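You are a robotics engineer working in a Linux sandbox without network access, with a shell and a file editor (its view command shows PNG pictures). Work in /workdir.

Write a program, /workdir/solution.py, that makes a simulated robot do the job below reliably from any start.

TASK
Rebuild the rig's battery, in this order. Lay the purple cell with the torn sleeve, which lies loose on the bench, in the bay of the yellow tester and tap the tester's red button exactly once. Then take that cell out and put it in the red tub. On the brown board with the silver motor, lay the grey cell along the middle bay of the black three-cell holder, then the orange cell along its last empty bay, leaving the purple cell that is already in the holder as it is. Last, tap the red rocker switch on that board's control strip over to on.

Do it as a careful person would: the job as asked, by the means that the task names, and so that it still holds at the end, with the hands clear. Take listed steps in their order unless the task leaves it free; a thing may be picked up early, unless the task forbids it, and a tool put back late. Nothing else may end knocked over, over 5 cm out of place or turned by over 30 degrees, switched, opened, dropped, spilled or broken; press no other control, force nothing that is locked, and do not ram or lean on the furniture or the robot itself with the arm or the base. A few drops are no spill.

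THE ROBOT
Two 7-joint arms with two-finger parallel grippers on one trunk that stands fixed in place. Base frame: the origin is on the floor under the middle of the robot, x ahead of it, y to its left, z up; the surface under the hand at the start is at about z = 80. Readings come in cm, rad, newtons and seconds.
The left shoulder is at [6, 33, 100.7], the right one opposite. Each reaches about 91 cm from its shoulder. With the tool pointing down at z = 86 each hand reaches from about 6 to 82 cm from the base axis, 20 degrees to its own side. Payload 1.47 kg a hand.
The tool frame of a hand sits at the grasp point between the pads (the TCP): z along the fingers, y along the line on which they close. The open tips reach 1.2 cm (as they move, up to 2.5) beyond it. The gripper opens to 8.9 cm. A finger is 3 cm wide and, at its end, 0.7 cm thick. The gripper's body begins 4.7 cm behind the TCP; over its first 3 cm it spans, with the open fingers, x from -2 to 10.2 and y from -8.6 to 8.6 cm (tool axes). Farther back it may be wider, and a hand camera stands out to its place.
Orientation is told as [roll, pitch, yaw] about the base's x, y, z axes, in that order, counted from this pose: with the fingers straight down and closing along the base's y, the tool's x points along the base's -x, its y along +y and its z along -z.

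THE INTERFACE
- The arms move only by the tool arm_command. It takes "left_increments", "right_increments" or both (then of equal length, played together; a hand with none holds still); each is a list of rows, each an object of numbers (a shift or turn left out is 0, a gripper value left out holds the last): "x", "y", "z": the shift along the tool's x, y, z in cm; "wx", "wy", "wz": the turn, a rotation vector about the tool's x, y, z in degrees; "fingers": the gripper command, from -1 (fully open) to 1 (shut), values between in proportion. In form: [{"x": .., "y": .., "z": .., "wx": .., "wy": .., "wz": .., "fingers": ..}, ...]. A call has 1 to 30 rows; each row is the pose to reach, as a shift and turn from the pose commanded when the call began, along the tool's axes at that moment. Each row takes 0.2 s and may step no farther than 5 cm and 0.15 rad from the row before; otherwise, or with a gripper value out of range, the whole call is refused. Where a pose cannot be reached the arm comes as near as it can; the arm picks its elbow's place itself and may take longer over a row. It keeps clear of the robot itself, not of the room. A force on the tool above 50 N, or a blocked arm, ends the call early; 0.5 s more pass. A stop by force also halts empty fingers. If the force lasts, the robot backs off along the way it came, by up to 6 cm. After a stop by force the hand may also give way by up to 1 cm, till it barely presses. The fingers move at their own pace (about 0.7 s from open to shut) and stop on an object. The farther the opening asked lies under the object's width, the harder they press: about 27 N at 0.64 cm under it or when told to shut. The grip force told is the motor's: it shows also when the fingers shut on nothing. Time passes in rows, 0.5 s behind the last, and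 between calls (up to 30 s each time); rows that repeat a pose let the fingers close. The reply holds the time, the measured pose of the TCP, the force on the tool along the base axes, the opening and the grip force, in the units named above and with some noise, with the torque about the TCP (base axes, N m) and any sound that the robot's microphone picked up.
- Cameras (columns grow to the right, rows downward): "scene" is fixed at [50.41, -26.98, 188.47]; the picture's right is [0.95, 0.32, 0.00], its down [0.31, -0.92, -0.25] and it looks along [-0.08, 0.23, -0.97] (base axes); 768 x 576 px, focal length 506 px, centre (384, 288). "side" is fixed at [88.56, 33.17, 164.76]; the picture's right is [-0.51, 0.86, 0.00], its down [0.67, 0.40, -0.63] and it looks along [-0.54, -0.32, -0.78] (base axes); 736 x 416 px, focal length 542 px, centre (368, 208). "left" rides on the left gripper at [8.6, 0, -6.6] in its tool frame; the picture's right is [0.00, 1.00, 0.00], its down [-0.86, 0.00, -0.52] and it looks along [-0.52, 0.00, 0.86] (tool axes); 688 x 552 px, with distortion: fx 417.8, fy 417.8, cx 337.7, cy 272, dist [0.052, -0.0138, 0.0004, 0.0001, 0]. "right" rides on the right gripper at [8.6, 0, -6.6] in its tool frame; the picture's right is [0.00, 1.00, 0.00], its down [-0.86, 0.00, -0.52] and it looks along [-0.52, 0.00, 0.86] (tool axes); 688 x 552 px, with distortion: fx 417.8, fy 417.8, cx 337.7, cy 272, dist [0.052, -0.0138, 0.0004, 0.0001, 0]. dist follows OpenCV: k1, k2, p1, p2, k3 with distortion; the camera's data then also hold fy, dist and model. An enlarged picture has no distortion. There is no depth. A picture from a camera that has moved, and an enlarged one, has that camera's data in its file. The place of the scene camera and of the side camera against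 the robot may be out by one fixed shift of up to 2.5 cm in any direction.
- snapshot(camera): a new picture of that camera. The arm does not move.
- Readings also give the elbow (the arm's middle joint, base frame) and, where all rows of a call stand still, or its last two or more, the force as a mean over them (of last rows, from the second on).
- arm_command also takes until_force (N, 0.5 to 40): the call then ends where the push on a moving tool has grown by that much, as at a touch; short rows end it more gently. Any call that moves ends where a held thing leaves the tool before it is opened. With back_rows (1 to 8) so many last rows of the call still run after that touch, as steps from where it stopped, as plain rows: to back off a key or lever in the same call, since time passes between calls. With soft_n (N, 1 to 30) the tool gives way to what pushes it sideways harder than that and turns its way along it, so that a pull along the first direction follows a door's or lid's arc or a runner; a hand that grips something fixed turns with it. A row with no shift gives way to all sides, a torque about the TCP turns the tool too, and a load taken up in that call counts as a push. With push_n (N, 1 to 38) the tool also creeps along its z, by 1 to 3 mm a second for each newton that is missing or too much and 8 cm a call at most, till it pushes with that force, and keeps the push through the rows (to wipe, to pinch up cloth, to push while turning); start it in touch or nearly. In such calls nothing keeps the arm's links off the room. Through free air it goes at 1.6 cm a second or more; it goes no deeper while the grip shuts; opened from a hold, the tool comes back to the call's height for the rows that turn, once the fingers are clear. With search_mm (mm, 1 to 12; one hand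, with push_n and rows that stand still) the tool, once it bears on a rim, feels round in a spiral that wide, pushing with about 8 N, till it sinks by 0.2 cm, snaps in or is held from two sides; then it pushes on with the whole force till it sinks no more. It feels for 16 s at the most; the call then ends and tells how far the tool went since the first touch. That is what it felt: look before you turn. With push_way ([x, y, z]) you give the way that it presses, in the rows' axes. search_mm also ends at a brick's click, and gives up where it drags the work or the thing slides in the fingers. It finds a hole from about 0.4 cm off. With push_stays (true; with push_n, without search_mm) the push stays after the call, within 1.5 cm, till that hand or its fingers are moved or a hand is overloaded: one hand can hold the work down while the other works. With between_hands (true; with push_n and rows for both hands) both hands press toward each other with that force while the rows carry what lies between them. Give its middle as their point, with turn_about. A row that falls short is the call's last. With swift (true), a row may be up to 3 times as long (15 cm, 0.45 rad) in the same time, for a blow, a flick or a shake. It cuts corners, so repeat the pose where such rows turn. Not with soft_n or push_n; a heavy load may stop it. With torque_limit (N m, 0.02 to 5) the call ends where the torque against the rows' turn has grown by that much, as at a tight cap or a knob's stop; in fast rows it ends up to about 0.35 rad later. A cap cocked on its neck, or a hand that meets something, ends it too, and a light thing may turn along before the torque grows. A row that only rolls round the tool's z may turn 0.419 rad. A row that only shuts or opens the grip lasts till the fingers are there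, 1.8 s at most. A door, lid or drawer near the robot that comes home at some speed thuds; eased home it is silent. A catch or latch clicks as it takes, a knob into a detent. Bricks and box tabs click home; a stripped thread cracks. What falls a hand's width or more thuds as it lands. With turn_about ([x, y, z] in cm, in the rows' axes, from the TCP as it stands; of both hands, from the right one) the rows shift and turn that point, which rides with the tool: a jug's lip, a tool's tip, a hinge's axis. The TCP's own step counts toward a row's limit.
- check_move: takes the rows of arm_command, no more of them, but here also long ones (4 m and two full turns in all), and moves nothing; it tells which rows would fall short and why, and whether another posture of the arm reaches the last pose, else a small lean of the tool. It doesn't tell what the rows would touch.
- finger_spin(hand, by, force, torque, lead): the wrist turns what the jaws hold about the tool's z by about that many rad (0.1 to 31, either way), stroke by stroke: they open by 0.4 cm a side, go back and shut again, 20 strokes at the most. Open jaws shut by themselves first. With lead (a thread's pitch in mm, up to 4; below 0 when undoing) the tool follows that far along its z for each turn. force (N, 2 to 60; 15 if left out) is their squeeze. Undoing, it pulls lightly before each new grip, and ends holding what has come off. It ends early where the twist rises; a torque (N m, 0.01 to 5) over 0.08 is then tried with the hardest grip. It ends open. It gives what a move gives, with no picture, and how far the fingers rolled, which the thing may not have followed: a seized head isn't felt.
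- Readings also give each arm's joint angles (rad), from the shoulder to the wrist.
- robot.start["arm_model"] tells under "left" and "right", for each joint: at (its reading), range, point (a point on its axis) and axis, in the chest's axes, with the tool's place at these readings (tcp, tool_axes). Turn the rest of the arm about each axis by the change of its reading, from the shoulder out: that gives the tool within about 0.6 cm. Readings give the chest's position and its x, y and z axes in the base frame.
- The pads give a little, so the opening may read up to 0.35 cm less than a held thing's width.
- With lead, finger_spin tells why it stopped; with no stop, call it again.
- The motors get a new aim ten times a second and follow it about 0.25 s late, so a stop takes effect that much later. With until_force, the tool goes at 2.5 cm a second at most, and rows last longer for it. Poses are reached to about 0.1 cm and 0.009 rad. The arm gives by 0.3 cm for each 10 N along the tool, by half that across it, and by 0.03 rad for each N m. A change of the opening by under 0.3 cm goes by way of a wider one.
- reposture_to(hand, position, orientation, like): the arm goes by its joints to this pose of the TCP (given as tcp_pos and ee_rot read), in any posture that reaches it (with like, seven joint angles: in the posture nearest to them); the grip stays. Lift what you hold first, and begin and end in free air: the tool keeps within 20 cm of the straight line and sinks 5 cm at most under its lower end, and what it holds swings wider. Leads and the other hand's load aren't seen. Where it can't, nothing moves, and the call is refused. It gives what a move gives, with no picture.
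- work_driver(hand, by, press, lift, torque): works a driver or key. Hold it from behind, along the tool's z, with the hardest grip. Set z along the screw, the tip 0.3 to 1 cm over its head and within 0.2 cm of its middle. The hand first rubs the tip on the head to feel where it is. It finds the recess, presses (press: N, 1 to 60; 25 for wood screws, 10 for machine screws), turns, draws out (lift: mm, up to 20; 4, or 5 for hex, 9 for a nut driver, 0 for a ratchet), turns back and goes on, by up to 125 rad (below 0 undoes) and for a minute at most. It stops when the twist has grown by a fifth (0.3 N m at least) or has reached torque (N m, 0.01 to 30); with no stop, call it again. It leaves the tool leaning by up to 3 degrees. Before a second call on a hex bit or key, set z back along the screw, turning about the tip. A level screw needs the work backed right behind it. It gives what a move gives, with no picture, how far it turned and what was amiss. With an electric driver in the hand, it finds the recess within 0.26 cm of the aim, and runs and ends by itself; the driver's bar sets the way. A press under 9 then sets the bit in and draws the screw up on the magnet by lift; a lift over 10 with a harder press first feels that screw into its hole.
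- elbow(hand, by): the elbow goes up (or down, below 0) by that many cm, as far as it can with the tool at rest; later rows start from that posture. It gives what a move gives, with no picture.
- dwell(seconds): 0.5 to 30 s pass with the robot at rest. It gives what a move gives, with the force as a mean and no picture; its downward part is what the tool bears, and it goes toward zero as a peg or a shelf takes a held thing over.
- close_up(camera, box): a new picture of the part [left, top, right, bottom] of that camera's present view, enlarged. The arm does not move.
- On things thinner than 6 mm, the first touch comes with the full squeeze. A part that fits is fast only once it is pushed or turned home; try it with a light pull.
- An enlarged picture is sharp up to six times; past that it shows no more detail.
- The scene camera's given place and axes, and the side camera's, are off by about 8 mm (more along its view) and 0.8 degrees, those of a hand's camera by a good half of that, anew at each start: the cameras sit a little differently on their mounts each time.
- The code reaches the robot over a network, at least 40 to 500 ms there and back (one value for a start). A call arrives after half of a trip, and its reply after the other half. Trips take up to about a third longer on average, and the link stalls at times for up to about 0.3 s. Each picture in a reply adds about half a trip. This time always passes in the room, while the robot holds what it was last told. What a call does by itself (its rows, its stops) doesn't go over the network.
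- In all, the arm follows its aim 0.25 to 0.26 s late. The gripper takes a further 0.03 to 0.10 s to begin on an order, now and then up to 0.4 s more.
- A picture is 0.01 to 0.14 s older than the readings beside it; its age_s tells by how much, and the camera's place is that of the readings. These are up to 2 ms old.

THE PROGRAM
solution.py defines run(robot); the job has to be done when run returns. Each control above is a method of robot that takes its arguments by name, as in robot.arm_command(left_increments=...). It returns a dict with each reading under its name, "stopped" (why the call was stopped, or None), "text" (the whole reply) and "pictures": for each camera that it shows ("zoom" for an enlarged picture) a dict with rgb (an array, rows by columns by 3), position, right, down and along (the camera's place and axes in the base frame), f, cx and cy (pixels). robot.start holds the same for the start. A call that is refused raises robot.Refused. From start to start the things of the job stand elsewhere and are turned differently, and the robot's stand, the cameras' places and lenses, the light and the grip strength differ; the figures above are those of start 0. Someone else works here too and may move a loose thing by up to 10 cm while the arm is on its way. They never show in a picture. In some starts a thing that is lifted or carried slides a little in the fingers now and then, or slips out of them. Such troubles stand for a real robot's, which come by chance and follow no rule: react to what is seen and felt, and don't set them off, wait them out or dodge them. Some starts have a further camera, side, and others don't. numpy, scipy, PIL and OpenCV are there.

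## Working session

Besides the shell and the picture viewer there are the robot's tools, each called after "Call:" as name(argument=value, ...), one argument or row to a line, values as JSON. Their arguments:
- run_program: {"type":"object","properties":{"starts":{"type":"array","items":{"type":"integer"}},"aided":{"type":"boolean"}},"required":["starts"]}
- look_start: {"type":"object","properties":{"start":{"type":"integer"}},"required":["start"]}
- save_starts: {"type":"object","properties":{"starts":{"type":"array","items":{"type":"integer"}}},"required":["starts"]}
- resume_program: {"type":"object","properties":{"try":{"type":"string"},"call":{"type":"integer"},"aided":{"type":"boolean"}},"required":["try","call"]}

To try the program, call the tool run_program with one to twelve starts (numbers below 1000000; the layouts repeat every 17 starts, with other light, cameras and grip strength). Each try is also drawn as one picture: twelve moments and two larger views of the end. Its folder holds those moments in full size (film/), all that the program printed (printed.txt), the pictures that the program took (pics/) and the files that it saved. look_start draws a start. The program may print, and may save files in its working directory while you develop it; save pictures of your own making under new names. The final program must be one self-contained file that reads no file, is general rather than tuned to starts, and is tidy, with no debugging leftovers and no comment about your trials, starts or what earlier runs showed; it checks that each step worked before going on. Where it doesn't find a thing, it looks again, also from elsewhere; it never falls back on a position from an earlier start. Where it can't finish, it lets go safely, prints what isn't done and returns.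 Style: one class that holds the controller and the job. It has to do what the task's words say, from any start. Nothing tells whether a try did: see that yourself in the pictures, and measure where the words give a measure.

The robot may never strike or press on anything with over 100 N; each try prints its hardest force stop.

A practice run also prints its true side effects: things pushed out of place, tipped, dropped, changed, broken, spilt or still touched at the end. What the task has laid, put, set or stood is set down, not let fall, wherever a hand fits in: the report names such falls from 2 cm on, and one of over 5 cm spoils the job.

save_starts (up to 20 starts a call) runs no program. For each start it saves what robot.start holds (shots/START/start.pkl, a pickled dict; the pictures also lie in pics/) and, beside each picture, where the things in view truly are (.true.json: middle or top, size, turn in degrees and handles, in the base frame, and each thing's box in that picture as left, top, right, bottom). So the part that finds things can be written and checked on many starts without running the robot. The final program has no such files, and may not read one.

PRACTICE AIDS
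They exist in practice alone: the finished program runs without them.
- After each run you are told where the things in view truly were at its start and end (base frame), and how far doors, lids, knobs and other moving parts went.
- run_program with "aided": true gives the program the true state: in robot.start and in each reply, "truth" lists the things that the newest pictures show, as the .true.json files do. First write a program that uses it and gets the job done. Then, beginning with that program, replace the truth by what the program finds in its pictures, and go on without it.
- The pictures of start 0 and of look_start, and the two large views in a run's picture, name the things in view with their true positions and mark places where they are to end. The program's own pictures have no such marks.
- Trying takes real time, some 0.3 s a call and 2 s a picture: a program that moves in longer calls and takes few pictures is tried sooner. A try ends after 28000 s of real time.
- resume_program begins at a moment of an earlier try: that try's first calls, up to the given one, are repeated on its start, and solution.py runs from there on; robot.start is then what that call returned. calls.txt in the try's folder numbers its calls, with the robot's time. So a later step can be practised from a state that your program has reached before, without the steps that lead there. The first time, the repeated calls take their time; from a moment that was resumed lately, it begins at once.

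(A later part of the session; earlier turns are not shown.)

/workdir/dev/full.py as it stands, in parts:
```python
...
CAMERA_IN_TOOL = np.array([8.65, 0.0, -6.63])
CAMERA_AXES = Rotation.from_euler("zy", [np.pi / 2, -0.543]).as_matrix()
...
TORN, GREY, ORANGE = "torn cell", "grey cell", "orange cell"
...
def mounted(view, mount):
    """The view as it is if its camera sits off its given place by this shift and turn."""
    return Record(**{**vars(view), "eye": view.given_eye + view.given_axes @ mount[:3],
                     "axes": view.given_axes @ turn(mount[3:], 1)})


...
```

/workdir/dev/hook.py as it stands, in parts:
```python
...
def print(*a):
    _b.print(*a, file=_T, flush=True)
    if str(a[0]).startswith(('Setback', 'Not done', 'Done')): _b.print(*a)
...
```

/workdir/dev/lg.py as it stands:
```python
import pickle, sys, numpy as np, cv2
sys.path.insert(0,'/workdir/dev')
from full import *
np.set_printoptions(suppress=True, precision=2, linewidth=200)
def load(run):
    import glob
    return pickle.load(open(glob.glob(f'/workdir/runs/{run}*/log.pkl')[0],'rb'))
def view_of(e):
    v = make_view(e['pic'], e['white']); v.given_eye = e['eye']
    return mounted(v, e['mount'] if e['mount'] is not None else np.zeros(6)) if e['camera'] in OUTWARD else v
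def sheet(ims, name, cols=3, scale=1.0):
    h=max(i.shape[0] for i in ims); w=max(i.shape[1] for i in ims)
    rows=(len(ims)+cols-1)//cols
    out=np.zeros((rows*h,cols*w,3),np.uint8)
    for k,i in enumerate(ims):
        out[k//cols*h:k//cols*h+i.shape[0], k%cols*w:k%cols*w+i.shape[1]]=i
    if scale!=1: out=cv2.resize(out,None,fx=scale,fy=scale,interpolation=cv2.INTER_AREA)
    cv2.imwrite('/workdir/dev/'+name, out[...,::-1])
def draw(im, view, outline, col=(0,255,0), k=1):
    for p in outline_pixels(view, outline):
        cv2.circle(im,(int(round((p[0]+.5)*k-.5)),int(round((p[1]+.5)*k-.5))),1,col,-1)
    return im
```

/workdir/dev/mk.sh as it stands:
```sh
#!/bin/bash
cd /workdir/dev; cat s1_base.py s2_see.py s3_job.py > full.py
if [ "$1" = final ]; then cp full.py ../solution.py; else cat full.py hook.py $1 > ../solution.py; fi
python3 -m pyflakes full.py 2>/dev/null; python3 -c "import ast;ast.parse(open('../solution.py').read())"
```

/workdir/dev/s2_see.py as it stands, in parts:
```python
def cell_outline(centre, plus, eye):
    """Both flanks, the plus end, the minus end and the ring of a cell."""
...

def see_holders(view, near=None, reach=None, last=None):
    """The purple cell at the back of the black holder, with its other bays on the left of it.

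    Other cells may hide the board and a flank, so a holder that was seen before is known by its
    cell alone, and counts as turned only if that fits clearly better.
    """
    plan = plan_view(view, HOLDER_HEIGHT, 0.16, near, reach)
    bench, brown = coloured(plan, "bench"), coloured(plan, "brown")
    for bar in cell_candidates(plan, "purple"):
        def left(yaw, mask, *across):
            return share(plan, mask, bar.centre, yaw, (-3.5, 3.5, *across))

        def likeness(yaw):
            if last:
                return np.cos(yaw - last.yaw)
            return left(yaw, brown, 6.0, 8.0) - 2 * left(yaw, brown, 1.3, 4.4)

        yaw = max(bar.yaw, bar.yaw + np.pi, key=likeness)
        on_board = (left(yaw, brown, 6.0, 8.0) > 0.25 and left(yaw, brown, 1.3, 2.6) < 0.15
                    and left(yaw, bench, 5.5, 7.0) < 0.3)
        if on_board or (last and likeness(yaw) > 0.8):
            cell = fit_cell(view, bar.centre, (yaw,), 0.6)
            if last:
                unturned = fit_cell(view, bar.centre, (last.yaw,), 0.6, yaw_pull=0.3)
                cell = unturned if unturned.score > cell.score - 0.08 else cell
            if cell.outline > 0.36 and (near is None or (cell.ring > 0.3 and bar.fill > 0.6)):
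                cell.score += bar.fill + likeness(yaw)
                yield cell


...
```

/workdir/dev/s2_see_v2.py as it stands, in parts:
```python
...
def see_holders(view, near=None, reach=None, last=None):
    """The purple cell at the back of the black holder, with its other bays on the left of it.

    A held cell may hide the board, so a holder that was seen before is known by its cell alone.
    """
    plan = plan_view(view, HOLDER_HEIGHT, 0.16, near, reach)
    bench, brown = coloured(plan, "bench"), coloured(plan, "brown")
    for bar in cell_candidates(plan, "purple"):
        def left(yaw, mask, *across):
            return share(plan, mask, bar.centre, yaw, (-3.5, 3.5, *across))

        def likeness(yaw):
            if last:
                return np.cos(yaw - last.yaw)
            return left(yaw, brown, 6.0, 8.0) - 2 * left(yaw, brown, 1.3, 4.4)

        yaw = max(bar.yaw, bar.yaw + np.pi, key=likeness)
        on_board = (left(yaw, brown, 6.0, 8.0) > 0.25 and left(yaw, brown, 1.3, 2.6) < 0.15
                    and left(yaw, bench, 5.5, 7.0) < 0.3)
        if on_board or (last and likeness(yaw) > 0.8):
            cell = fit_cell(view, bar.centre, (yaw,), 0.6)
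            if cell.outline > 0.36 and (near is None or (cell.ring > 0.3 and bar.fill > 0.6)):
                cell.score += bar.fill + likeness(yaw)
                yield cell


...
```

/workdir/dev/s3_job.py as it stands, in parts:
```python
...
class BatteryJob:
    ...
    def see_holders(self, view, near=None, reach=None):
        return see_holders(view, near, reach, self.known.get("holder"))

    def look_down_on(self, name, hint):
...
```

```bash
cd /workdir/dev
python3 - <<'EOF'
def sub(path, old, new):
    s = open(path).read()
    assert s.count(old) == 1, (path, old, s.count(old))
    open(path, 'w').write(s.replace(old, new))
sub('s2_see.py', '''def see_holders(view, near=None, reach=None, last=None):
''', '''def see_holders(view, near=None, reach=None, last=None, crowded=False):
''')
sub('s2_see.py', '''    Other cells may hide the board and a flank, so a holder that was seen before is known by its
    cell alone, and counts as turned only if that fits clearly better.
''', '''    A held cell may hide the board, so a holder that was seen before is known by its cell alone.
    In a crowded one a flank may be hidden, so it counts as turned only if that fits clearly better.
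''')
sub('s2_see.py', '''            if last:
                unturned''', '''            if last and crowded:
                unturned''')
sub('s3_job.py', '''        return see_holders(view, near, reach, self.known.get("holder"))
''', '''        crowded = GREY in self.laid and not self.held
        return see_holders(view, near, reach, self.known.get("holder"), crowded)
''')
EOF
./mk.sh; awk 'length>100{print FILENAME": "FNR": "length}' full.py; python3 -c "
for n in (20402,21421,22440,23459,24478,25497,26516,27535,28554,29573,30006,31111): print(n, n%17)"
```

```text
20402 2
21421 1
22440 0
23459 16
24478 15
25497 14
26516 13
27535 12
28554 11
29573 10
30006 1
31111 1
```

Call:
run_program(
  starts=[20402,21424,22445,23466,24487,25508,26529,27550,28554],
)

```text
start 20402: the program ran to its end; ended at 404 s after 203 calls; force stops 0; side effects: none; picture: runs/031_start20402/film.png
truly, at the start (base frame, cm): lithium cell with the torn sleeve middle [38.5, 5.1, 80.9], turned -58.0 degrees; tester bay top [53.0, -11.8, 81.3], turned -90.0 degrees; test button middle [49.1, -14.9, 82.3], slid to -0.0 (shut 0.0, open 0.2); spent cell tub middle [66.2, -43.3, 82.0], turned 92.0 degrees; grey lithium cell middle [34.2, 23.7, 80.9], turned -47.0 degrees; centre holder bay top [74.6, 2.2, 80.4], turned -88.0 degrees; orange lithium cell middle [53.6, 6.8, 80.9], turned -39.0 degrees; front holder bay top [72.6, 2.6, 80.4], turned -88.0 degrees; load switch middle [63.8, 25.0, 82.4], turned to -12.0 degrees (shut -12.0, open 12.0); speed dial middle [63.8, 15.5, 82.9], turned to 0.0 degrees (shut 0.0, open 240.0); fan test button middle [63.8, 9.8, 82.5], slid to -0.0 (shut 0.0, open 0.2); charge switch middle [63.8, 20.5, 82.4], turned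 to -12.0 degrees (shut -12.0, open 12.0); cell tester middle [50.4, -12.0, 81.5], turned -90.0 degrees; tester bay spring middle [53.0, -15.2, 82.2], slid to -0.16 (shut -0.2, open 0.1); battery board middle [69.0, 13.5, 82.2], turned -90.0 degrees; red motor wire middle [70.7, 9.3, 83.8]
truly, at the end (base frame, cm): lithium cell with the torn sleeve middle [66.3, -43.7, 81.1], turned -89.0 degrees; tester bay top [53.2, -12.1, 81.3], turned -93.0 degrees; test button middle [49.1, -15.0, 82.3], slid to -0.0 (shut 0.0, open 0.2); spent cell tub middle [66.2, -43.3, 82.0], turned 92.0 degrees; grey lithium cell middle [74.5, 2.3, 81.4], turned -88.0 degrees; centre holder bay top [74.5, 2.3, 80.4], turned -88.0 degrees; orange lithium cell middle [72.5, 2.7, 81.4], turned 92.0 degrees; front holder bay top [72.5, 2.7, 80.4], turned -88.0 degrees; load switch middle [63.8, 25.1, 82.4], turned to 12.0 degrees (shut -12.0, open 12.0); cap middle [46.5, -65.0, 92.9], turned -90.0 degrees; bottle of rinse water middle [46.5, -65.0, 86.8], turned -90.0 degrees; flux cleaning toothbrush middle [37.5, -70.0, 80.8], turned -82.0 degrees; fibreboard offcut middle [63.0, 40.0, 80.1], turned -20.0 degrees; lab beaker middle [48.0, -75.5, 84.7], turned -90.0 degrees; cell tester middle [50.6, -12.2, 81.5], turned -93.0 degrees
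truly, parts that move: test button slides from 0 (shut) to 2 (open) mm: -0 at the start, -0 to -0 on the way, -0 at the end; load switch turns from -12 (shut) to 12 (open) degrees: -12 at the start, -12 to 12 on the way, 12 at the end; speed dial turns from 0 (shut) to 240 (open) degrees: 0 at the start, 0 to 0 on the way, 0 at the end; fan test button slides from 0 (shut) to 2 (open) mm: -0 at the start, -0 to -0 on the way, -0 at the end; charge switch turns from -12 (shut) to 12 (open) degrees: -12 at the start, -12 to -12 on the way, -12 at the end; tester bay spring slides from -2 (shut) to 1 (open) mm: -1.6 at the start, -1.6 to 1 on the way, -1.6 at the end; front holder bay spring slides from -2 (shut) to 1 (open) mm: -1.6 at the start, -1.6 to -0.1 on the way, -0.1 at the end; centre holder bay spring slides from -2 (shut) to 1 (open) mm: -1.6 at the start, -1.6 to -0.1 on the way, -0.1 at the end
Done.

start 21424: the program ran to its end; ended at 373 s after 201 calls; force stops 0; side effects: none; picture: runs/031_start21424/film.png
truly, at the start (base frame, cm): lithium cell with the torn sleeve middle [40.3, -14.4, 80.9], turned 22.0 degrees; tester bay top [53.0, -16.8, 81.3], turned -90.0 degrees; test button middle [49.1, -19.9, 82.3], slid to -0.0 (shut 0.0, open 0.2); spent cell tub middle [53.7, -39.5, 82.0], turned 136.0 degrees; grey lithium cell middle [52.7, 18.5, 80.9], turned -90.0 degrees; centre holder bay top [74.6, -2.8, 80.4], turned -88.0 degrees; orange lithium cell middle [59.9, 29.5, 80.9], turned -5.0 degrees; front holder bay top [72.6, -2.4, 80.4], turned -88.0 degrees; load switch middle [63.8, 20.0, 82.4], turned to -12.0 degrees (shut -12.0, open 12.0); charge switch middle [63.8, 15.5, 82.4], turned to -12.0 degrees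 (shut -12.0, open 12.0); speed dial middle [63.8, 10.5, 82.9], turned to 0.0 degrees (shut 0.0, open 240.0); cell tester middle [50.4, -17.0, 81.5], turned -90.0 degrees; tester bay spring middle [53.0, -20.2, 82.2], slid to -0.16 (shut -0.2, open 0.1); fan test button middle [63.8, 4.8, 82.5], slid to -0.0 (shut 0.0, open 0.2); fibreboard offcut middle [63.0, 35.0, 80.1], turned -20.0 degrees; battery board middle [69.0, 8.5, 82.2], turned -90.0 degrees
truly, at the end (base frame, cm): lithium cell with the torn sleeve middle [54.0, -39.6, 81.1], turned -44.0 degrees; tester bay top [53.0, -16.8, 81.3], turned -91.0 degrees; test button middle [49.1, -19.9, 82.3], slid to -0.0 (shut 0.0, open 0.2); spent cell tub middle [53.7, -39.5, 82.0], turned 136.0 degrees; grey lithium cell middle [74.8, -3.0, 81.4], turned -88.0 degrees; centre holder bay top [74.7, -3.0, 80.4], turned -88.0 degrees; orange lithium cell middle [72.8, -2.6, 81.4], turned 93.0 degrees; front holder bay top [72.7, -2.6, 80.4], turned -88.0 degrees; load switch middle [63.9, 19.7, 82.4], turned to 12.0 degrees (shut -12.0, open 12.0); bottle of rinse water middle [46.5, -70.0, 86.8], turned -90.0 degrees; flux cleaning toothbrush middle [37.5, -75.0, 80.8], turned -82.0 degrees; fibreboard offcut middle [63.0, 35.0, 80.1], turned -20.0 degrees; cell tester middle [50.5, -17.0, 81.5], turned -91.0 degrees; fibreboard mounting pad middle [64.0, -26.5, 80.3], turned -98.0 degrees
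truly, parts that move: test button slides from 0 (shut) to 2 (open) mm: -0 at the start, -0 to -0 on the way, -0 at the end; load switch turns from -12 (shut) to 12 (open) degrees: -12 at the start, -12 to 12 on the way, 12 at the end; charge switch turns from -12 (shut) to 12 (open) degrees: -12 at the start, -12 to -12 on the way, -12 at the end; speed dial turns from 0 (shut) to 240 (open) degrees: 0 at the start, 0 to 0 on the way, 0 at the end; tester bay spring slides from -2 (shut) to 1 (open) mm: -1.6 at the start, -1.6 to 0.5 on the way, -1.6 at the end; fan test button slides from 0 (shut) to 2 (open) mm: -0 at the start, -0 to -0 on the way, -0 at the end; front holder bay spring slides from -2 (shut) to 1 (open) mm: -1.6 at the start, -1.6 to -0.1 on the way, -0.1 at the end; centre holder bay spring slides from -2 (shut) to 1 (open) mm: -1.6 at the start, -1.6 to -0.1 on the way, -0.1 at the end
Done.

start 22445: the program ran to its end; ended at 385 s after 171 calls; force stops 0; side effects: none; picture: runs/031_start22445/film.png
truly, at the start (base frame, cm): lithium cell with the torn sleeve middle [22.7, 24.6, 80.9], turned -88.0 degrees; tester bay top [43.0, -6.8, 81.3], turned -90.0 degrees; test button middle [39.1, -9.9, 82.3], slid to -0.0 (shut 0.0, open 0.2); spent cell tub middle [33.8, -22.0, 82.0], turned -158.0 degrees; grey lithium cell middle [29.8, -7.6, 80.9], turned -96.0 degrees; centre holder bay top [64.6, 7.2, 80.4], turned -88.0 degrees; orange lithium cell middle [36.7, 32.2, 80.9], turned 30.0 degrees; front holder bay top [62.6, 7.6, 80.4], turned -88.0 degrees; load switch middle [53.8, 30.0, 82.4], turned to -12.0 degrees (shut -12.0, open 12.0); tester bay spring middle [43.0, -10.2, 82.2], slid to -0.16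 (shut -0.2, open 0.1); cell tester middle [40.4, -7.0, 81.5], turned -90.0 degrees; fibreboard mounting pad middle [54.0, -16.5, 80.3], turned -98.0 degrees; speed dial middle [53.8, 20.5, 82.9], turned to 0.0 degrees (shut 0.0, open 240.0); charge switch middle [53.8, 25.5, 82.4], turned to -12.0 degrees (shut -12.0, open 12.0); fan test button middle [53.8, 14.8, 82.5], slid to -0.0 (shut 0.0, open 0.2); front holder bay spring middle [62.7, 4.2, 81.4], slid to -0.16 (shut -0.2, open 0.1)
truly, at the end (base frame, cm): lithium cell with the torn sleeve middle [34.2, -21.9, 81.1], turned 22.0 degrees; tester bay top [43.0, -7.0, 81.3], turned -87.0 degrees; test button middle [39.3, -10.3, 82.3], slid to -0.0 (shut 0.0, open 0.2); spent cell tub middle [33.8, -22.0, 82.0], turned -158.0 degrees; grey lithium cell middle [64.6, 7.2, 81.4], turned -88.0 degrees; centre holder bay top [64.6, 7.2, 80.4], turned -88.0 degrees; orange lithium cell middle [62.6, 7.6, 81.4], turned 92.0 degrees; front holder bay top [62.6, 7.6, 80.4], turned -88.0 degrees; load switch middle [53.8, 30.0, 82.4], turned to 12.0 degrees (shut -12.0, open 12.0); bottle of rinse water middle [36.5, -60.0, 86.8], turned -90.0 degrees; fibreboard offcut middle [53.0, 45.0, 80.1], turned -20.0 degrees; charge switch middle [53.8, 25.5, 82.4], turned to -12.0 degrees (shut -12.0, open 12.0); fibreboard offcut middle [60.0, 43.8, 80.1], turned 20.0 degrees; speed dial middle [53.8, 20.5, 82.9], turned to 0.0 degrees (shut 0.0, open 240.0); heatproof board middle [61.0, 59.0, 80.2], turned -90.0 degrees; green lithium cell middle [65.6, -48.7, 81.1], turned 90.0 degrees
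truly, parts that move: test button slides from 0 (shut) to 2 (open) mm: -0 at the start, -0 to -0 on the way, -0 at the end; load switch turns from -12 (shut) to 12 (open) degrees: -12 at the start, -12 to 12 on the way, 12 at the end; tester bay spring slides from -2 (shut) to 1 (open) mm: -1.6 at the start, -1.6 to 0.8 on the way, -1.6 at the end; speed dial turns from 0 (shut) to 240 (open) degrees: 0 at the start, 0 to 0 on the way, 0 at the end; charge switch turns from -12 (shut) to 12 (open) degrees: -12 at the start, -12 to -12 on the way, -12 at the end; fan test button slides from 0 (shut) to 2 (open) mm: -0 at the start, -0 to -0 on the way, -0 at the end; front holder bay spring slides from -2 (shut) to 1 (open) mm: -1.6 at the start, -1.6 to -0.1 on the way, -0.1 at the end; glue gun trigger turns from 0 (shut) to 16 (open) degrees: -0 at the start, -0 to -0 on the way, -0 at the end
Done.

start 23466: the program ran to its end; ended at 366 s after 176 calls; force stops 0; side effects: none; picture: runs/031_start23466/film.png
truly, at the start (base frame, cm): lithium cell with the torn sleeve middle [41.9, 1.5, 80.9], turned -123.0 degrees; tester bay top [48.0, -11.8, 81.3], turned -90.0 degrees; test button middle [44.1, -14.9, 82.3], slid to -0.0 (shut 0.0, open 0.2); spent cell tub middle [37.6, -41.9, 82.0], turned 92.0 degrees; grey lithium cell middle [44.2, 29.3, 80.9], turned -88.0 degrees; centre holder bay top [69.6, 2.2, 80.4], turned -88.0 degrees; orange lithium cell middle [36.9, -7.0, 80.9], turned -84.0 degrees; front holder bay top [67.6, 2.6, 80.4], turned -88.0 degrees; load switch middle [58.8, 25.0, 82.4], turned to -12.0 degrees (shut -12.0, open 12.0); tester bay spring middle [48.0, -15.2, 82.2], slid to -0.16 (shut -0.2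, open 0.1); cell tester middle [45.4, -12.0, 81.5], turned -90.0 degrees; speed dial middle [58.8, 15.5, 82.9], turned to 0.0 degrees (shut 0.0, open 240.0); charge switch middle [58.8, 20.5, 82.4], turned to -12.0 degrees (shut -12.0, open 12.0); fan test button middle [58.8, 9.8, 82.5], slid to -0.0 (shut 0.0, open 0.2); battery board middle [64.0, 13.5, 82.2], turned -90.0 degrees; red motor wire middle [65.7, 9.3, 83.8]
truly, at the end (base frame, cm): lithium cell with the torn sleeve middle [37.5, -42.1, 81.1], turned -88.0 degrees; tester bay top [48.0, -11.9, 81.3], turned -92.0 degrees; test button middle [44.0, -14.9, 82.3], slid to -0.0 (shut 0.0, open 0.2); spent cell tub middle [37.6, -41.9, 82.0], turned 92.0 degrees; grey lithium cell middle [69.6, 2.2, 81.4], turned -88.0 degrees; centre holder bay top [69.6, 2.2, 80.4], turned -88.0 degrees; orange lithium cell middle [67.6, 2.6, 81.4], turned 92.0 degrees; front holder bay top [67.6, 2.6, 80.4], turned -88.0 degrees; load switch middle [58.8, 25.0, 82.4], turned to 12.0 degrees (shut -12.0, open 12.0); cap middle [41.5, -65.0, 92.9], turned -90.0 degrees; bottle of rinse water middle [41.5, -65.0, 86.8], turned -90.0 degrees; fibreboard offcut middle [58.0, 40.0, 80.1], turned -20.0 degrees; flux cleaning toothbrush middle [32.5, -70.0, 80.8], turned -82.0 degrees; lab beaker middle [43.0, -75.5, 84.7], turned -90.0 degrees; fibreboard offcut middle [65.0, 38.8, 80.1], turned 20.0 degrees; charge switch middle [58.8, 20.5, 82.4], turned to -12.0 degrees (shut -12.0, open 12.0)
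truly, parts that move: test button slides from 0 (shut) to 2 (open) mm: -0 at the start, -0 to -0 on the way, -0 at the end; load switch turns from -12 (shut) to 12 (open) degrees: -12 at the start, -12 to 12 on the way, 12 at the end; tester bay spring slides from -2 (shut) to 1 (open) mm: -1.6 at the start, -1.6 to 1 on the way, -1.6 at the end; speed dial turns from 0 (shut) to 240 (open) degrees: 0 at the start, 0 to 0 on the way, 0 at the end; charge switch turns from -12 (shut) to 12 (open) degrees: -12 at the start, -12 to -12 on the way, -12 at the end; fan test button slides from 0 (shut) to 2 (open) mm: -0 at the start, -0 to -0 on the way, -0 at the end; front holder bay spring slides from -2 (shut) to 1 (open) mm: -1.6 at the start, -1.6 to -0.1 on the way, -0.1 at the end; motor shaft turns from 0 (shut) to 360 (open) degrees: 0 at the start, 0 to 512.2 on the way, 512.2 at the end
Done.

start 24487: the program ran to its end; ended at 389 s after 195 calls; force stops 0; side effects: none; picture: runs/031_start24487/film.png
truly, at the start (base frame, cm): lithium cell with the torn sleeve middle [37.6, 4.3, 80.9], turned -79.0 degrees; tester bay top [48.0, -11.8, 81.3], turned -90.0 degrees; test button middle [44.1, -14.9, 82.3], slid to -0.0 (shut 0.0, open 0.2); spent cell tub middle [39.6, -43.8, 82.0], turned -117.0 degrees; grey lithium cell middle [28.4, -6.1, 80.9], turned 42.0 degrees; centre holder bay top [69.6, 2.2, 80.4], turned -88.0 degrees; orange lithium cell middle [35.8, 28.5, 80.9], turned 65.0 degrees; front holder bay top [67.6, 2.6, 80.4], turned -88.0 degrees; load switch middle [58.8, 25.0, 82.4], turned to -12.0 degrees (shut -12.0, open 12.0); charge switch middle [58.8, 20.5, 82.4], turned to -12.0 degrees (shut -12.0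, open 12.0); speed dial middle [58.8, 15.5, 82.9], turned to 0.0 degrees (shut 0.0, open 240.0); tester bay spring middle [48.0, -15.2, 82.2], slid to -0.16 (shut -0.2, open 0.1); cell tester middle [45.4, -12.0, 81.5], turned -90.0 degrees; fan test button middle [58.8, 9.8, 82.5], slid to -0.0 (shut 0.0, open 0.2); battery board middle [64.0, 13.5, 82.2], turned -90.0 degrees; fibreboard offcut middle [58.0, 40.0, 80.1], turned -20.0 degrees
truly, at the end (base frame, cm): lithium cell with the torn sleeve middle [39.7, -43.6, 81.1], turned 63.0 degrees; tester bay top [47.9, -11.9, 81.3], turned -91.0 degrees; test button middle [44.0, -14.9, 82.3], slid to -0.0 (shut 0.0, open 0.2); spent cell tub middle [39.6, -43.8, 82.0], turned -117.0 degrees; grey lithium cell middle [69.6, 2.2, 81.4], turned -88.0 degrees; centre holder bay top [69.5, 2.2, 80.4], turned -88.0 degrees; orange lithium cell middle [67.6, 2.6, 81.4], turned 92.0 degrees; front holder bay top [67.5, 2.6, 80.4], turned -88.0 degrees; load switch middle [58.8, 25.0, 82.4], turned to 12.0 degrees (shut -12.0, open 12.0); cap middle [41.5, -65.0, 92.9], turned -90.0 degrees; bottle of rinse water middle [41.5, -65.0, 86.8], turned -90.0 degrees; fibreboard offcut middle [58.0, 40.0, 80.1], turned -20.0 degrees; flux cleaning toothbrush middle [32.5, -70.0, 80.8], turned -82.0 degrees; lab beaker middle [43.0, -75.5, 84.7], turned -90.0 degrees; fibreboard offcut middle [65.0, 38.8, 80.1], turned 20.0 degrees; charge switch middle [58.8, 20.5, 82.4], turned to -12.0 degrees (shut -12.0, open 12.0)
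truly, parts that move: test button slides from 0 (shut) to 2 (open) mm: -0 at the start, -0 to -0 on the way, -0 at the end; load switch turns from -12 (shut) to 12 (open) degrees: -12 at the start, -12 to 12 on the way, 12 at the end; charge switch turns from -12 (shut) to 12 (open) degrees: -12 at the start, -12 to -12 on the way, -12 at the end; speed dial turns from 0 (shut) to 240 (open) degrees: 0 at the start, 0 to 0 on the way, 0 at the end; tester bay spring slides from -2 (shut) to 1 (open) mm: -1.6 at the start, -1.6 to 0.8 on the way, -1.6 at the end; fan test button slides from 0 (shut) to 2 (open) mm: -0 at the start, -0 to -0 on the way, -0 at the end; front holder bay spring slides from -2 (shut) to 1 (open) mm: -1.6 at the start, -1.6 to -0.1 on the way, -0.1 at the end; back holder bay spring slides from -2 (shut) to 1 (open) mm: -0.1 at the start, -0.2 to -0.1 on the way, -0.1 at the end
Done.

start 25508: the program ran to its end; ended at 420 s after 214 calls; force stops 0; side effects: none; picture: runs/031_start25508/film.png
truly, at the start (base frame, cm): lithium cell with the torn sleeve middle [42.9, 4.8, 80.9], turned -56.0 degrees; tester bay top [43.0, -11.8, 81.3], turned -90.0 degrees; test button middle [39.1, -14.9, 82.3], slid to -0.0 (shut 0.0, open 0.2); spent cell tub middle [32.7, -49.0, 82.0], turned -5.0 degrees; grey lithium cell middle [27.9, -11.8, 80.9], turned 8.0 degrees; centre holder bay top [64.6, 2.2, 80.4], turned -88.0 degrees; orange lithium cell middle [26.9, 12.2, 80.9], turned -109.0 degrees; front holder bay top [62.6, 2.6, 80.4], turned -88.0 degrees; load switch middle [53.8, 25.0, 82.4], turned to -12.0 degrees (shut -12.0, open 12.0); tester bay spring middle [43.0, -15.2, 82.2], slid to -0.16 (shut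 -0.2, open 0.1); cell tester middle [40.4, -12.0, 81.5], turned -90.0 degrees; speed dial middle [53.8, 15.5, 82.9], turned to 0.0 degrees (shut 0.0, open 240.0); fan test button middle [53.8, 9.8, 82.5], slid to -0.0 (shut 0.0, open 0.2); charge switch middle [53.8, 20.5, 82.4], turned to -12.0 degrees (shut -12.0, open 12.0); fibreboard mounting pad middle [54.0, -21.5, 80.3], turned -98.0 degrees; red motor wire middle [60.7, 9.3, 83.8]
truly, at the end (base frame, cm): lithium cell with the torn sleeve middle [33.2, -49.1, 81.1], turned -5.0 degrees; tester bay top [43.0, -12.2, 81.3], turned -93.0 degrees; test button middle [39.0, -15.2, 82.3], slid to -0.0 (shut 0.0, open 0.2); spent cell tub middle [32.7, -49.0, 82.0], turned -5.0 degrees; grey lithium cell middle [64.6, 2.2, 81.4], turned -88.0 degrees; centre holder bay top [64.6, 2.2, 80.4], turned -88.0 degrees; orange lithium cell middle [62.6, 2.6, 81.4], turned 92.0 degrees; front holder bay top [62.6, 2.6, 80.4], turned -88.0 degrees; load switch middle [53.8, 25.0, 82.4], turned to 12.0 degrees (shut -12.0, open 12.0); cap middle [36.5, -65.0, 92.9], turned -90.0 degrees; bottle of rinse water middle [36.5, -65.0, 86.8], turned -90.0 degrees; fibreboard offcut middle [53.0, 40.0, 80.1], turned -20.0 degrees; flux cleaning toothbrush middle [27.5, -70.0, 80.8], turned -82.0 degrees; fibreboard offcut middle [60.0, 38.8, 80.1], turned 20.0 degrees; lab beaker middle [38.0, -75.5, 84.7], turned -90.0 degrees; heatproof board middle [61.0, 54.0, 80.2], turned -90.0 degrees
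truly, parts that move: test button slides from 0 (shut) to 2 (open) mm: -0 at the start, -0 to -0 on the way, -0 at the end; load switch turns from -12 (shut) to 12 (open) degrees: -12 at the start, -12 to 12 on the way, 12 at the end; tester bay spring slides from -2 (shut) to 1 (open) mm: -1.6 at the start, -1.6 to 0.6 on the way, -1.6 at the end; speed dial turns from 0 (shut) to 240 (open) degrees: 0 at the start, 0 to 0 on the way, 0 at the end; fan test button slides from 0 (shut) to 2 (open) mm: -0 at the start, -0 to -0 on the way, -0 at the end; charge switch turns from -12 (shut) to 12 (open) degrees: -12 at the start, -12 to -12 on the way, -12 at the end; glue gun trigger turns from 0 (shut) to 16 (open) degrees: -0 at the start, -0 to -0 on the way, -0 at the end; front holder bay spring slides from -2 (shut) to 1 (open) mm: -1.6 at the start, -1.6 to -0.1 on the way, -0.1 at the end
Done.

start 26529: the program ran to its end; ended at 514 s after 257 calls; force stops 0; side effects: none; picture: runs/031_start26529/film.png
truly, at the start (base frame, cm): lithium cell with the torn sleeve middle [40.0, 15.6, 80.9], turned -60.0 degrees; tester bay top [48.0, -16.8, 81.3], turned -90.0 degrees; test button middle [44.1, -19.9, 82.3], slid to -0.0 (shut 0.0, open 0.2); spent cell tub middle [47.3, -55.2, 82.0], turned 132.0 degrees; grey lithium cell middle [32.8, 9.2, 80.9], turned -15.0 degrees; centre holder bay top [69.6, -2.8, 80.4], turned -88.0 degrees; orange lithium cell middle [47.2, 32.1, 80.9], turned 9.0 degrees; front holder bay top [67.6, -2.4, 80.4], turned -88.0 degrees; load switch middle [58.8, 20.0, 82.4], turned to -12.0 degrees (shut -12.0, open 12.0); tester bay spring middle [48.0, -20.2, 82.2], slid to -0.16 (shut -0.2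, open 0.1); cell tester middle [45.4, -17.0, 81.5], turned -90.0 degrees; fibreboard mounting pad middle [59.0, -26.5, 80.3], turned -98.0 degrees; speed dial middle [58.8, 10.5, 82.9], turned to 0.0 degrees (shut 0.0, open 240.0); charge switch middle [58.8, 15.5, 82.4], turned to -12.0 degrees (shut -12.0, open 12.0); fan test button middle [58.8, 4.8, 82.5], slid to -0.0 (shut 0.0, open 0.2); battery board middle [64.0, 8.5, 82.2], turned -90.0 degrees
truly, at the end (base frame, cm): lithium cell with the torn sleeve middle [47.5, -55.6, 81.1], turned -49.0 degrees; tester bay top [47.8, -17.0, 81.3], turned -92.0 degrees; test button middle [43.8, -20.0, 82.3], slid to -0.0 (shut 0.0, open 0.2); spent cell tub middle [47.3, -55.2, 82.0], turned 132.0 degrees; grey lithium cell middle [69.7, -2.5, 81.4], turned -88.0 degrees; centre holder bay top [69.6, -2.5, 80.4], turned -88.0 degrees; orange lithium cell middle [67.7, -2.1, 81.4], turned 92.0 degrees; front holder bay top [67.6, -2.1, 80.4], turned -88.0 degrees; load switch middle [58.8, 20.2, 82.4], turned to 12.0 degrees (shut -12.0, open 12.0); cap middle [41.5, -70.0, 92.9], turned -90.0 degrees; bottle of rinse water middle [41.5, -70.0, 86.8], turned -90.0 degrees; fibreboard offcut middle [58.0, 35.0, 80.1], turned -20.0 degrees; cell tester middle [45.3, -17.2, 81.5], turned -92.0 degrees; flux cleaning toothbrush middle [32.5, -75.0, 80.8], turned -82.0 degrees; fibreboard mounting pad middle [59.0, -26.5, 80.3], turned -98.0 degrees; wired circuit board middle [66.0, 50.0, 81.0], turned -84.0 degrees
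truly, parts that move: test button slides from 0 (shut) to 2 (open) mm: -0 at the start, -0 to -0 on the way, -0 at the end; load switch turns from -12 (shut) to 12 (open) degrees: -12 at the start, -12 to 12 on the way, 12 at the end; tester bay spring slides from -2 (shut) to 1 (open) mm: -1.6 at the start, -1.6 to 0.8 on the way, -1.6 at the end; speed dial turns from 0 (shut) to 240 (open) degrees: 0 at the start, 0 to 0 on the way, 0 at the end; charge switch turns from -12 (shut) to 12 (open) degrees: -12 at the start, -12 to -12 on the way, -12 at the end; fan test button slides from 0 (shut) to 2 (open) mm: -0 at the start, -0 to -0 on the way, -0 at the end; front holder bay spring slides from -2 (shut) to 1 (open) mm: -1.6 at the start, -1.6 to -0.1 on the way, -0.1 at the end; back holder bay spring slides from -2 (shut) to 1 (open) mm: -0.1 at the start, -0.2 to -0.1 on the way, -0.1 at the end
Setback: the orange cell does not go home in its bay
Done.

start 27550: the program ran to its end; ended at 407 s after 170 calls; force stops 0; side effects: none; picture: runs/031_start27550/film.png
truly, at the start (base frame, cm): lithium cell with the torn sleeve middle [35.8, 7.3, 80.9], turned 97.0 degrees; tester bay top [43.0, -11.8, 81.3], turned -90.0 degrees; test button middle [39.1, -14.9, 82.3], slid to -0.0 (shut 0.0, open 0.2); spent cell tub middle [56.1, -38.5, 82.0], turned 95.0 degrees; grey lithium cell middle [28.5, -4.5, 80.9], turned 58.0 degrees; centre holder bay top [64.6, 2.2, 80.4], turned -88.0 degrees; orange lithium cell middle [26.4, 30.8, 80.9], turned -155.0 degrees; front holder bay top [62.6, 2.6, 80.4], turned -88.0 degrees; load switch middle [53.8, 25.0, 82.4], turned to -12.0 degrees (shut -12.0, open 12.0); tester bay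 spring middle [43.0, -15.2, 82.2], slid to -0.16 (shut -0.2, open 0.1); cell tester middle [40.4, -12.0, 81.5], turned -90.0 degrees; fibreboard mounting pad middle [54.0, -21.5, 80.3], turned -98.0 degrees; speed dial middle [53.8, 15.5, 82.9], turned to 0.0 degrees (shut 0.0, open 240.0); charge switch middle [53.8, 20.5, 82.4], turned to -12.0 degrees (shut -12.0, open 12.0); fan test button middle [53.8, 9.8, 82.5], slid to -0.0 (shut 0.0, open 0.2); battery board middle [59.0, 13.5, 82.2], turned -90.0 degrees
truly, at the end (base frame, cm): lithium cell with the torn sleeve middle [55.8, -38.9, 81.1], turned -84.0 degrees; tester bay top [43.0, -12.0, 81.3], turned -91.0 degrees; test button middle [39.1, -15.0, 82.3], slid to -0.0 (shut 0.0, open 0.2); spent cell tub middle [56.1, -38.5, 82.0], turned 95.0 degrees; grey lithium cell middle [64.6, 2.2, 81.4], turned -88.0 degrees; centre holder bay top [64.6, 2.2, 80.4], turned -88.0 degrees; orange lithium cell middle [62.6, 2.6, 81.4], turned 92.0 degrees; front holder bay top [62.6, 2.6, 80.4], turned -88.0 degrees; load switch middle [53.8, 25.0, 82.4], turned to 12.0 degrees (shut -12.0, open 12.0); cap middle [36.5, -65.0, 92.9], turned -90.0 degrees; bottle of rinse water middle [36.5, -65.0, 86.8], turned -90.0 degrees; fibreboard offcut middle [53.0, 40.0, 80.1], turned -20.0 degrees; flux cleaning toothbrush middle [27.5, -70.0, 80.8], turned -82.0 degrees; fibreboard offcut middle [60.0, 38.8, 80.1], turned 20.0 degrees; lab beaker middle [38.0, -75.5, 84.7], turned -90.0 degrees; charge switch middle [53.8, 20.5, 82.4], turned to -12.0 degrees (shut -12.0, open 12.0)
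truly, parts that move: test button slides from 0 (shut) to 2 (open) mm: -0 at the start, -0 to -0 on the way, -0 at the end; load switch turns from -12 (shut) to 12 (open) degrees: -12 at the start, -12 to 12 on the way, 12 at the end; tester bay spring slides from -2 (shut) to 1 (open) mm: -1.6 at the start, -1.6 to 1 on the way, -1.6 at the end; speed dial turns from 0 (shut) to 240 (open) degrees: 0 at the start, 0 to 0 on the way, 0 at the end; charge switch turns from -12 (shut) to 12 (open) degrees: -12 at the start, -12 to -12 on the way, -12 at the end; fan test button slides from 0 (shut) to 2 (open) mm: -0 at the start, -0 to -0 on the way, -0 at the end; front holder bay spring slides from -2 (shut) to 1 (open) mm: -1.6 at the start, -1.6 to 0.5 on the way, -0.1 at the end; glue gun trigger turns from 0 (shut) to 16 (open) degrees: -0 at the start, -0 to -0 on the way, -0 at the end
Done.

start 28554: the program ran to its end; ended at 467 s after 206 calls; force stops 0; side effects: none; picture: runs/031_start28554/film.png
truly, at the start (base frame, cm): lithium cell with the torn sleeve middle [42.4, 20.8, 80.9], turned -12.0 degrees; tester bay top [43.0, -11.8, 81.3], turned -90.0 degrees; test button middle [39.1, -14.9, 82.3], slid to -0.0 (shut 0.0, open 0.2); spent cell tub middle [38.4, -49.0, 82.0], turned -147.0 degrees; grey lithium cell middle [27.0, -13.0, 80.9], turned -37.0 degrees; centre holder bay top [64.6, 2.2, 80.4], turned -88.0 degrees; orange lithium cell middle [27.9, -6.4, 80.9], turned 27.0 degrees; front holder bay top [62.6, 2.6, 80.4], turned -88.0 degrees; load switch middle [53.8, 25.0, 82.4], turned to -12.0 degrees (shut -12.0, open 12.0); tester bay spring middle [43.0, -15.2, 82.2], slid to -0.16 (shut -0.2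, open 0.1); cell tester middle [40.4, -12.0, 81.5], turned -90.0 degrees; fan test button middle [53.8, 9.8, 82.5], slid to -0.0 (shut 0.0, open 0.2); speed dial middle [53.8, 15.5, 82.9], turned to 0.0 degrees (shut 0.0, open 240.0); charge switch middle [53.8, 20.5, 82.4], turned to -12.0 degrees (shut -12.0, open 12.0); fibreboard mounting pad middle [54.0, -21.5, 80.3], turned -98.0 degrees; red motor wire middle [60.7, 9.3, 83.8]
truly, at the end (base frame, cm): lithium cell with the torn sleeve middle [37.9, -49.5, 81.1], turned 33.0 degrees; tester bay top [43.1, -12.3, 81.3], turned -93.0 degrees; test button middle [39.1, -15.2, 82.3], slid to -0.0 (shut 0.0, open 0.2); spent cell tub middle [38.4, -49.0, 82.0], turned -147.0 degrees; grey lithium cell middle [64.7, 2.2, 81.4], turned -88.0 degrees; centre holder bay top [64.7, 2.2, 80.4], turned -88.0 degrees; orange lithium cell middle [62.7, 2.6, 81.4], turned 92.0 degrees; front holder bay top [62.7, 2.6, 80.4], turned -88.0 degrees; load switch middle [53.9, 25.0, 82.4], turned to 12.0 degrees (shut -12.0, open 12.0); cap middle [36.5, -65.0, 92.9], turned -90.0 degrees; bottle of rinse water middle [36.5, -65.0, 86.8], turned -90.0 degrees; fibreboard offcut middle [53.0, 40.0, 80.1], turned -20.0 degrees; flux cleaning toothbrush middle [27.5, -70.0, 80.8], turned -82.0 degrees; fibreboard offcut middle [60.0, 38.8, 80.1], turned 20.0 degrees; lab beaker middle [38.0, -75.5, 84.7], turned -90.0 degrees; heatproof board middle [61.0, 54.0, 80.2], turned -90.0 degrees
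truly, parts that move: test button slides from 0 (shut) to 2 (open) mm: -0 at the start, -0 to -0 on the way, -0 at the end; load switch turns from -12 (shut) to 12 (open) degrees: -12 at the start, -12 to 12 on the way, 12 at the end; tester bay spring slides from -2 (shut) to 1 (open) mm: -1.6 at the start, -1.6 to 1.1 on the way, -1.6 at the end; fan test button slides from 0 (shut) to 2 (open) mm: -0 at the start, -0 to -0 on the way, -0 at the end; speed dial turns from 0 (shut) to 240 (open) degrees: 0 at the start, 0 to 0 on the way, 0 at the end; charge switch turns from -12 (shut) to 12 (open) degrees: -12 at the start, -12 to -12 on the way, -12 at the end; front holder bay spring slides from -2 (shut) to 1 (open) mm: -1.6 at the start, -1.6 to 0.8 on the way, -0.1 at the end; back holder bay spring slides from -2 (shut) to 1 (open) mm: -0.1 at the start, -0.2 to -0.1 on the way, -0.1 at the end
Done.
```

```bash
cd /workdir/runs; for d in 031_*; do echo -n "$d: "; grep -E "press|straighten|measure_grip|Setback" $d/trace.txt | sed -E 's/\[[0-9]+s #[0-9]+ .\] //; s/measure_grip +-> \{centre=/\n     G/; s/ score.*//; s/press /p/; s/ -> /:/; s/straighten.*/STR/' | tr '\n' ' ' | sed -E 's/ +/ /g'; echo; done; echo; grep -n -A75 "look_down_on orange" 031_start26529/trace.txt | cut -c1-170 | head -90
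```

```text
031_start20402:  G[0.71 0. 2.24] pitch=0.76 p0.00:0.05 G[0.76 0. 2.27] pitch=-1.64 p0.00:0.58 p-1.50:0.01 p1.50:0.00 p0.00:0.02 G[0.71 0. 2.24] pitch=0.33 p0.00:0.95 p-1.50:1.23 p1.50:0.62 STR p-1.50:-0.03 p0.00:0.14 
031_start21424:  G[0.66 0. 2.23] pitch=0.00 p0.00:0.03 G[0.76 0. 2.29] pitch=-1.64 p0.00:0.43 p-1.50:-0.02 p1.50:0.05 p0.00:-0.02 G[0.68 0. 2.3 ] pitch=-0.33 p0.00:0.93 p-1.50:1.16 p1.50:0.67 STR p-1.50:0.06 p0.00:0.10 
031_start22445:  G[-0.7 0. 2.29] pitch=-1.18 p0.00:0.03 G[0.76 0. 2.25] pitch=-1.96 p0.00:-0.01 G[0.61 0. 2.2 ] pitch=0.33 p0.00:0.00 
031_start23466:  G[-0.71 0. 2.26] pitch=-1.64 p0.00:0.03 G[0.77 0. 2.15] pitch=0.26 p0.00:-0.02 G[0.74 0. 2.17] pitch=0.65 p0.00:0.01 
031_start24487:  G[0.74 0. 2.22] pitch=0.33 p0.00:0.03 G[0.83 0. 2.27] pitch=-1.44 p0.00:-0.01 G[-0.64 0. 2.22] pitch=-1.31 p0.00:0.98 p-1.50:1.25 p1.50:0.68 STR p-1.50:0.94 p0.00:0.04 
031_start25508:  G[0.79 0. 2.12] pitch=0.65 p0.00:0.01 G[0.84 0. 2.18] pitch=-1.18 p0.00:0.95 p-1.50:1.21 p1.50:0.63 STR p-1.50:1.03 p0.00:0.01 G[-0.58 0. 2.15] pitch=-1.96 p0.00:0.91 p-1.50:1.03 p1.50:0.11 STR p-1.50:0.06 p0.00:0.00 
031_start26529:  G[0.74 0. 2.26] pitch=-0.33 p0.00:0.04 G[-0.78 0. 2.23] pitch=-0.65 p0.00:0.00 G[0.51 0. 2.49] pitch=1.96 p0.00:0.89 p-1.50:0.63 p1.50:1.22 p0.00:0.94 p-1.50:0.63 p1.50:1.22 p0.00:0.96 p-1.50:0.64 p1.50:1.20 Setback: the orange cell does not go home in its bay G[0.68 0. 2.22] pitch=0.59 p0.00:0.45 p-1.50:-0.01 p1.50:0.01 p0.00:0.00 
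031_start27550:  G[-0.72 0. 2.32] pitch=-1.31 p0.00:0.02 G[0.78 0. 2.15] pitch=0.05 p0.00:0.00 G[-0.58 0. 2.26] pitch=-0.65 p0.00:0.00 
031_start28554:  G[0.7 0. 2.15] pitch=0.65 p0.00:0.03 G[0.76 0. 2.29] pitch=-2.29 p0.00:0.54 p-1.50:0.01 p1.50:0.16 p0.00:0.11 G[-0.59 0. 2.27] pitch=-1.64 p0.00:0.87 p-1.50:1.17 p1.50:0.64 STR p-1.50:0.09 p0.00:0.01 

53:[286s #31 l] look_down_on orange cell -> {centre=[47.18 32.08 80.92] yaw=8.81 outline=0.69 ring=0.84 score=3.07}
54-[291s #32 l] home_in orange cell 3.20 -> {centre=[47.15 32.05 80.92] yaw=8.68 outline=0.59 ring=0.85 score=3.01}
55-[302s #32 l] pick_up orange cell -> True
56-[309s #33 l] home_in holder -> {centre=[71.6 -2.3 81.4] yaw=91.96 outline=0.67 ring=0.83 score=3.10}
57-      see_held_cell {centre=[0.51 0.   2.49] pitch=1.96 score=0.57}
58-[309s #33 l] measure_grip  -> {centre=[0.51 0.   2.49] pitch=1.96 score=0.57}
59-        F [-3.9  1.5  9. ] [67.27, -3.03, 84.54] 
60-[330s #34 l] home_in holder 0.90 -> {centre=[71.52 -2.09 81.4 ] yaw=92.46 outline=0.75 ring=0.80 score=3.14}
61-      lies_in True
62-[334s #34 l] touch 3.40 9.00 -> 85.40
63-[335s #34 l] press 0.00 -> 0.89
64-[339s #34 l] touch 3.40 9.00 -> 85.14
65-[340s #34 l] press -1.50 -> 0.63
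66-[343s #34 l] touch 3.40 9.00 -> 85.73
67-        F [ 2.3 -0.5 10.3] [67.24, -0.73, 85.6] 
68-        F [ 1.3  6.2 16.5] [67.45, -0.86, 85.5] 
69-[348s #34 l] press 1.50 -> 1.22
70-[351s #34 l] touch 3.40 9.00 -> 85.45
71-[352s #34 l] press 0.00 -> 0.94
72-[356s #34 l] touch 3.40 9.00 -> 85.14
73-[357s #34 l] press -1.50 -> 0.63
74-[360s #34 l] touch 3.40 9.00 -> 85.73
75-        F [ 0.3  0.6 12. ] [67.04, -0.79, 85.64] 
76-        F [ 1.   6.8 16.5] [67.33, -0.88, 85.57] 
77-[365s #34 l] press 1.50 -> 1.22
78-[368s #34 l] touch 3.40 9.00 -> 85.47
79-[369s #34 l] press 0.00 -> 0.96
80-[373s #34 l] touch 3.40 9.00 -> 85.15
81-[374s #34 l] press -1.50 -> 0.64
82-[377s #34 l] touch 3.40 9.00 -> 85.71
83-        F [-0.6  0.6 10.8] [67.09, -0.79, 85.68] 
84-        F [ 0.3  5.8 16.8] [67.46, -0.84, 85.57] 
85-[382s #34 l] press 1.50 -> 1.20
86-Setback: the orange cell does not go home in its bay
87:[399s #35 r] look_down_on orange cell -> {centre=[67.83 -1.86 81.62] yaw=86.73 outline=0.68 ring=0.69 score=1.99}
88-[410s #36 r] home_in orange cell 3.20 -> {centre=[67.82 -2.13 82.32] yaw=-94.04 outline=0.70 ring=0.77 score=2.09}
89-[420s #36 r] pick_up orange cell -> False
90-[428s #36 r] touch 3.02 3.00 -> 84.17
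91-[431s #36 r] put_aside  -> None
92-[433s #37 r] home_in orange cell 3.20 -> {centre=[31.95  9.39 80.92] yaw=-13.61 outline=0.60 ring=0.83 score=3.04}
93-[443s #37 r] pick_up orange cell -> True
94-[450s #38 r] home_in holder -> {centre=[71.6  -2.04 81.4 ] yaw=92.26 outline=0.65 ring=0.82 score=3.08}
95-      see_held_cell {centre=[0.68 0.   2.22] pitch=0.59 score=0.57}
96-[450s #38 r] measure_grip  -> {centre=[0.68 0.   2.22] pitch=0.59 score=0.57}
97-        F [ 1.3 -2.5  8.2] [67.66, -2.8, 84.5] 
98-[464s #39 r] home_in holder 0.90 -> {centre=[71.61 -2.02 81.4 ] yaw=92.26 outline=0.71 ring=0.79 score=3.10}
99-      lies_in True
100-[469s #39 r] touch 3.40 9.00 -> 84.96
101-[470s #39 r] press 0.00 -> 0.45
102-[474s #39 r] touch 3.40 9.00 -> 84.50
103-[475s #39 r] press -1.50 -> -0.01
104-[479s #39 r] touch 3.40 9.00 -> 84.52
105-[480s #39 r] press 1.50 -> 0.01
106-[484s #39 r] touch 3.40 9.00 -> 84.51
107-[485s #39 r] press 0.00 -> 0.00
108-[487s #40 r] home_in holder 0.90 -> {centre=[71.65 -2.   81.4 ] yaw=92.26 outline=0.69 ring=0.82 score=3.10}
109-      lies_in True
110-[498s #41 l] look_down_on rocker -> {centre=[58.71 20.19 82.55] yaw=180.00 score=0.97}
111-[501s #42 l] home_in rocker 0.00 -> {centre=[58.75 20.17 82.55] yaw=180.00 score=0.95}
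112-      lamp_is_lit False
113-        F [-0.4  1.6 -0.8] [59.6, 20.16, 87.42] ['heard: click']
114-[508s #42 l] tap  -> 0.01
115-[510s #43 l] home_in rocker -> {centre=[58.85 20.18 82.55] yaw=0.00 score=0.72}
116-      lamp_is_lit True
117-Done.
118-cpu 57
```

```bash
cd /workdir/dev; python3 - <<'EOF'
from lg import *
L = load('031_start26529')
ims=[]
for i,g in ((32,([0.51,0,2.49],1.96)),(37,([0.68,0,2.22],0.59)),(33,None),(35,None)):
    e=L[i]; v=view_of(e)
    im=e['pic']['rgb'].copy()
    if g:
        t=mounted(Record(**{**vars(v),'given_eye':CAMERA_IN_TOOL,'given_axes':CAMERA_AXES}),e['mount'])
        p=np.radians(g[1]); draw(im,t,cell_outline(np.array(g[0]),np.array([np.cos(p),0,np.sin(p)]),t.eye))
    ims.append(im)
sheet(ims,'v.png',cols=2)
EOF
awk '$2+0>296 && $2+0<332' /workdir/runs/031_start26529/cells.txt | cut -c1-150
```

```text
c137 296.6s l tcp [46.38 31.88 83.32] gap 3.22 F [-0.3 -0.8  0.4]
c138 297.6s l tcp [46.39 31.87 83.32] gap 3.22 F [-0.3  0.2  0. ]
c139 298.5s l tcp [46.43 31.97 83.17] gap 3.22 F [ 0.3 -0.5 -0.7]
c140 300.1s l tcp [46.43 31.97 83.16] gap 1.86 F [-0.2 -0.2  0.4]
c141 301.7s l tcp [46.38 31.94 87.89] gap 1.86 F [ 0.3 -0.5 -0.7]
c142 305.2s l tcp [50.99 -3.11 87.74] gap 1.86 F [ 0.7 -0.3 -0.6]
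c143 309.2s l tcp [65.67 -4.02 87.8 ] gap 1.86 F [-0.2  0.4 -1.1]
c145 310.7s l tcp [67.09 -3.13 86.6 ] gap 1.86 F [ 0.4  0.3 -0.8]
c146 311.7s l tcp [67.22 -3.02 86.85] gap 1.86 F [ 0.1  0.1 -0.4]
c147 313.6s l tcp [67.21 -3.02 85.1 ] gap 1.86 F [-0.6 -0.5 -0.3]
c148 316.4s l tcp [67.27 -3.03 84.54] gap 1.86 F [-3.9  1.5  9. ]
c149 318.3s l tcp [67.37 -2.92 84.83] gap 1.86 F [1.4 0.  0.1]
c150 319.7s l tcp [67.26 -3.   84.68] gap 2.53 F [ 0.  0. -1.]
c151 321.1s l tcp [67.31 -3.02 87.3 ] gap 2.53 F [ 0.6 -0.5  0.1]
c152 322.8s l tcp [67.25 -3.07 89.96] gap 2.53 F [-0.5 -0.2  0.3]
c153 328.2s l tcp [65.98 -2.07 90.  ] gap 0.84 F [-0.2 -0.8  0.1]
c154 329.9s l tcp [65.73 -2.   89.96] gap 0.84 F [-0.7 -0.9 -1.1]
c156 331.6s l tcp [67.11 -2.26 86.89] gap 0.84 F [ 0.  -1.2  0.9]
```

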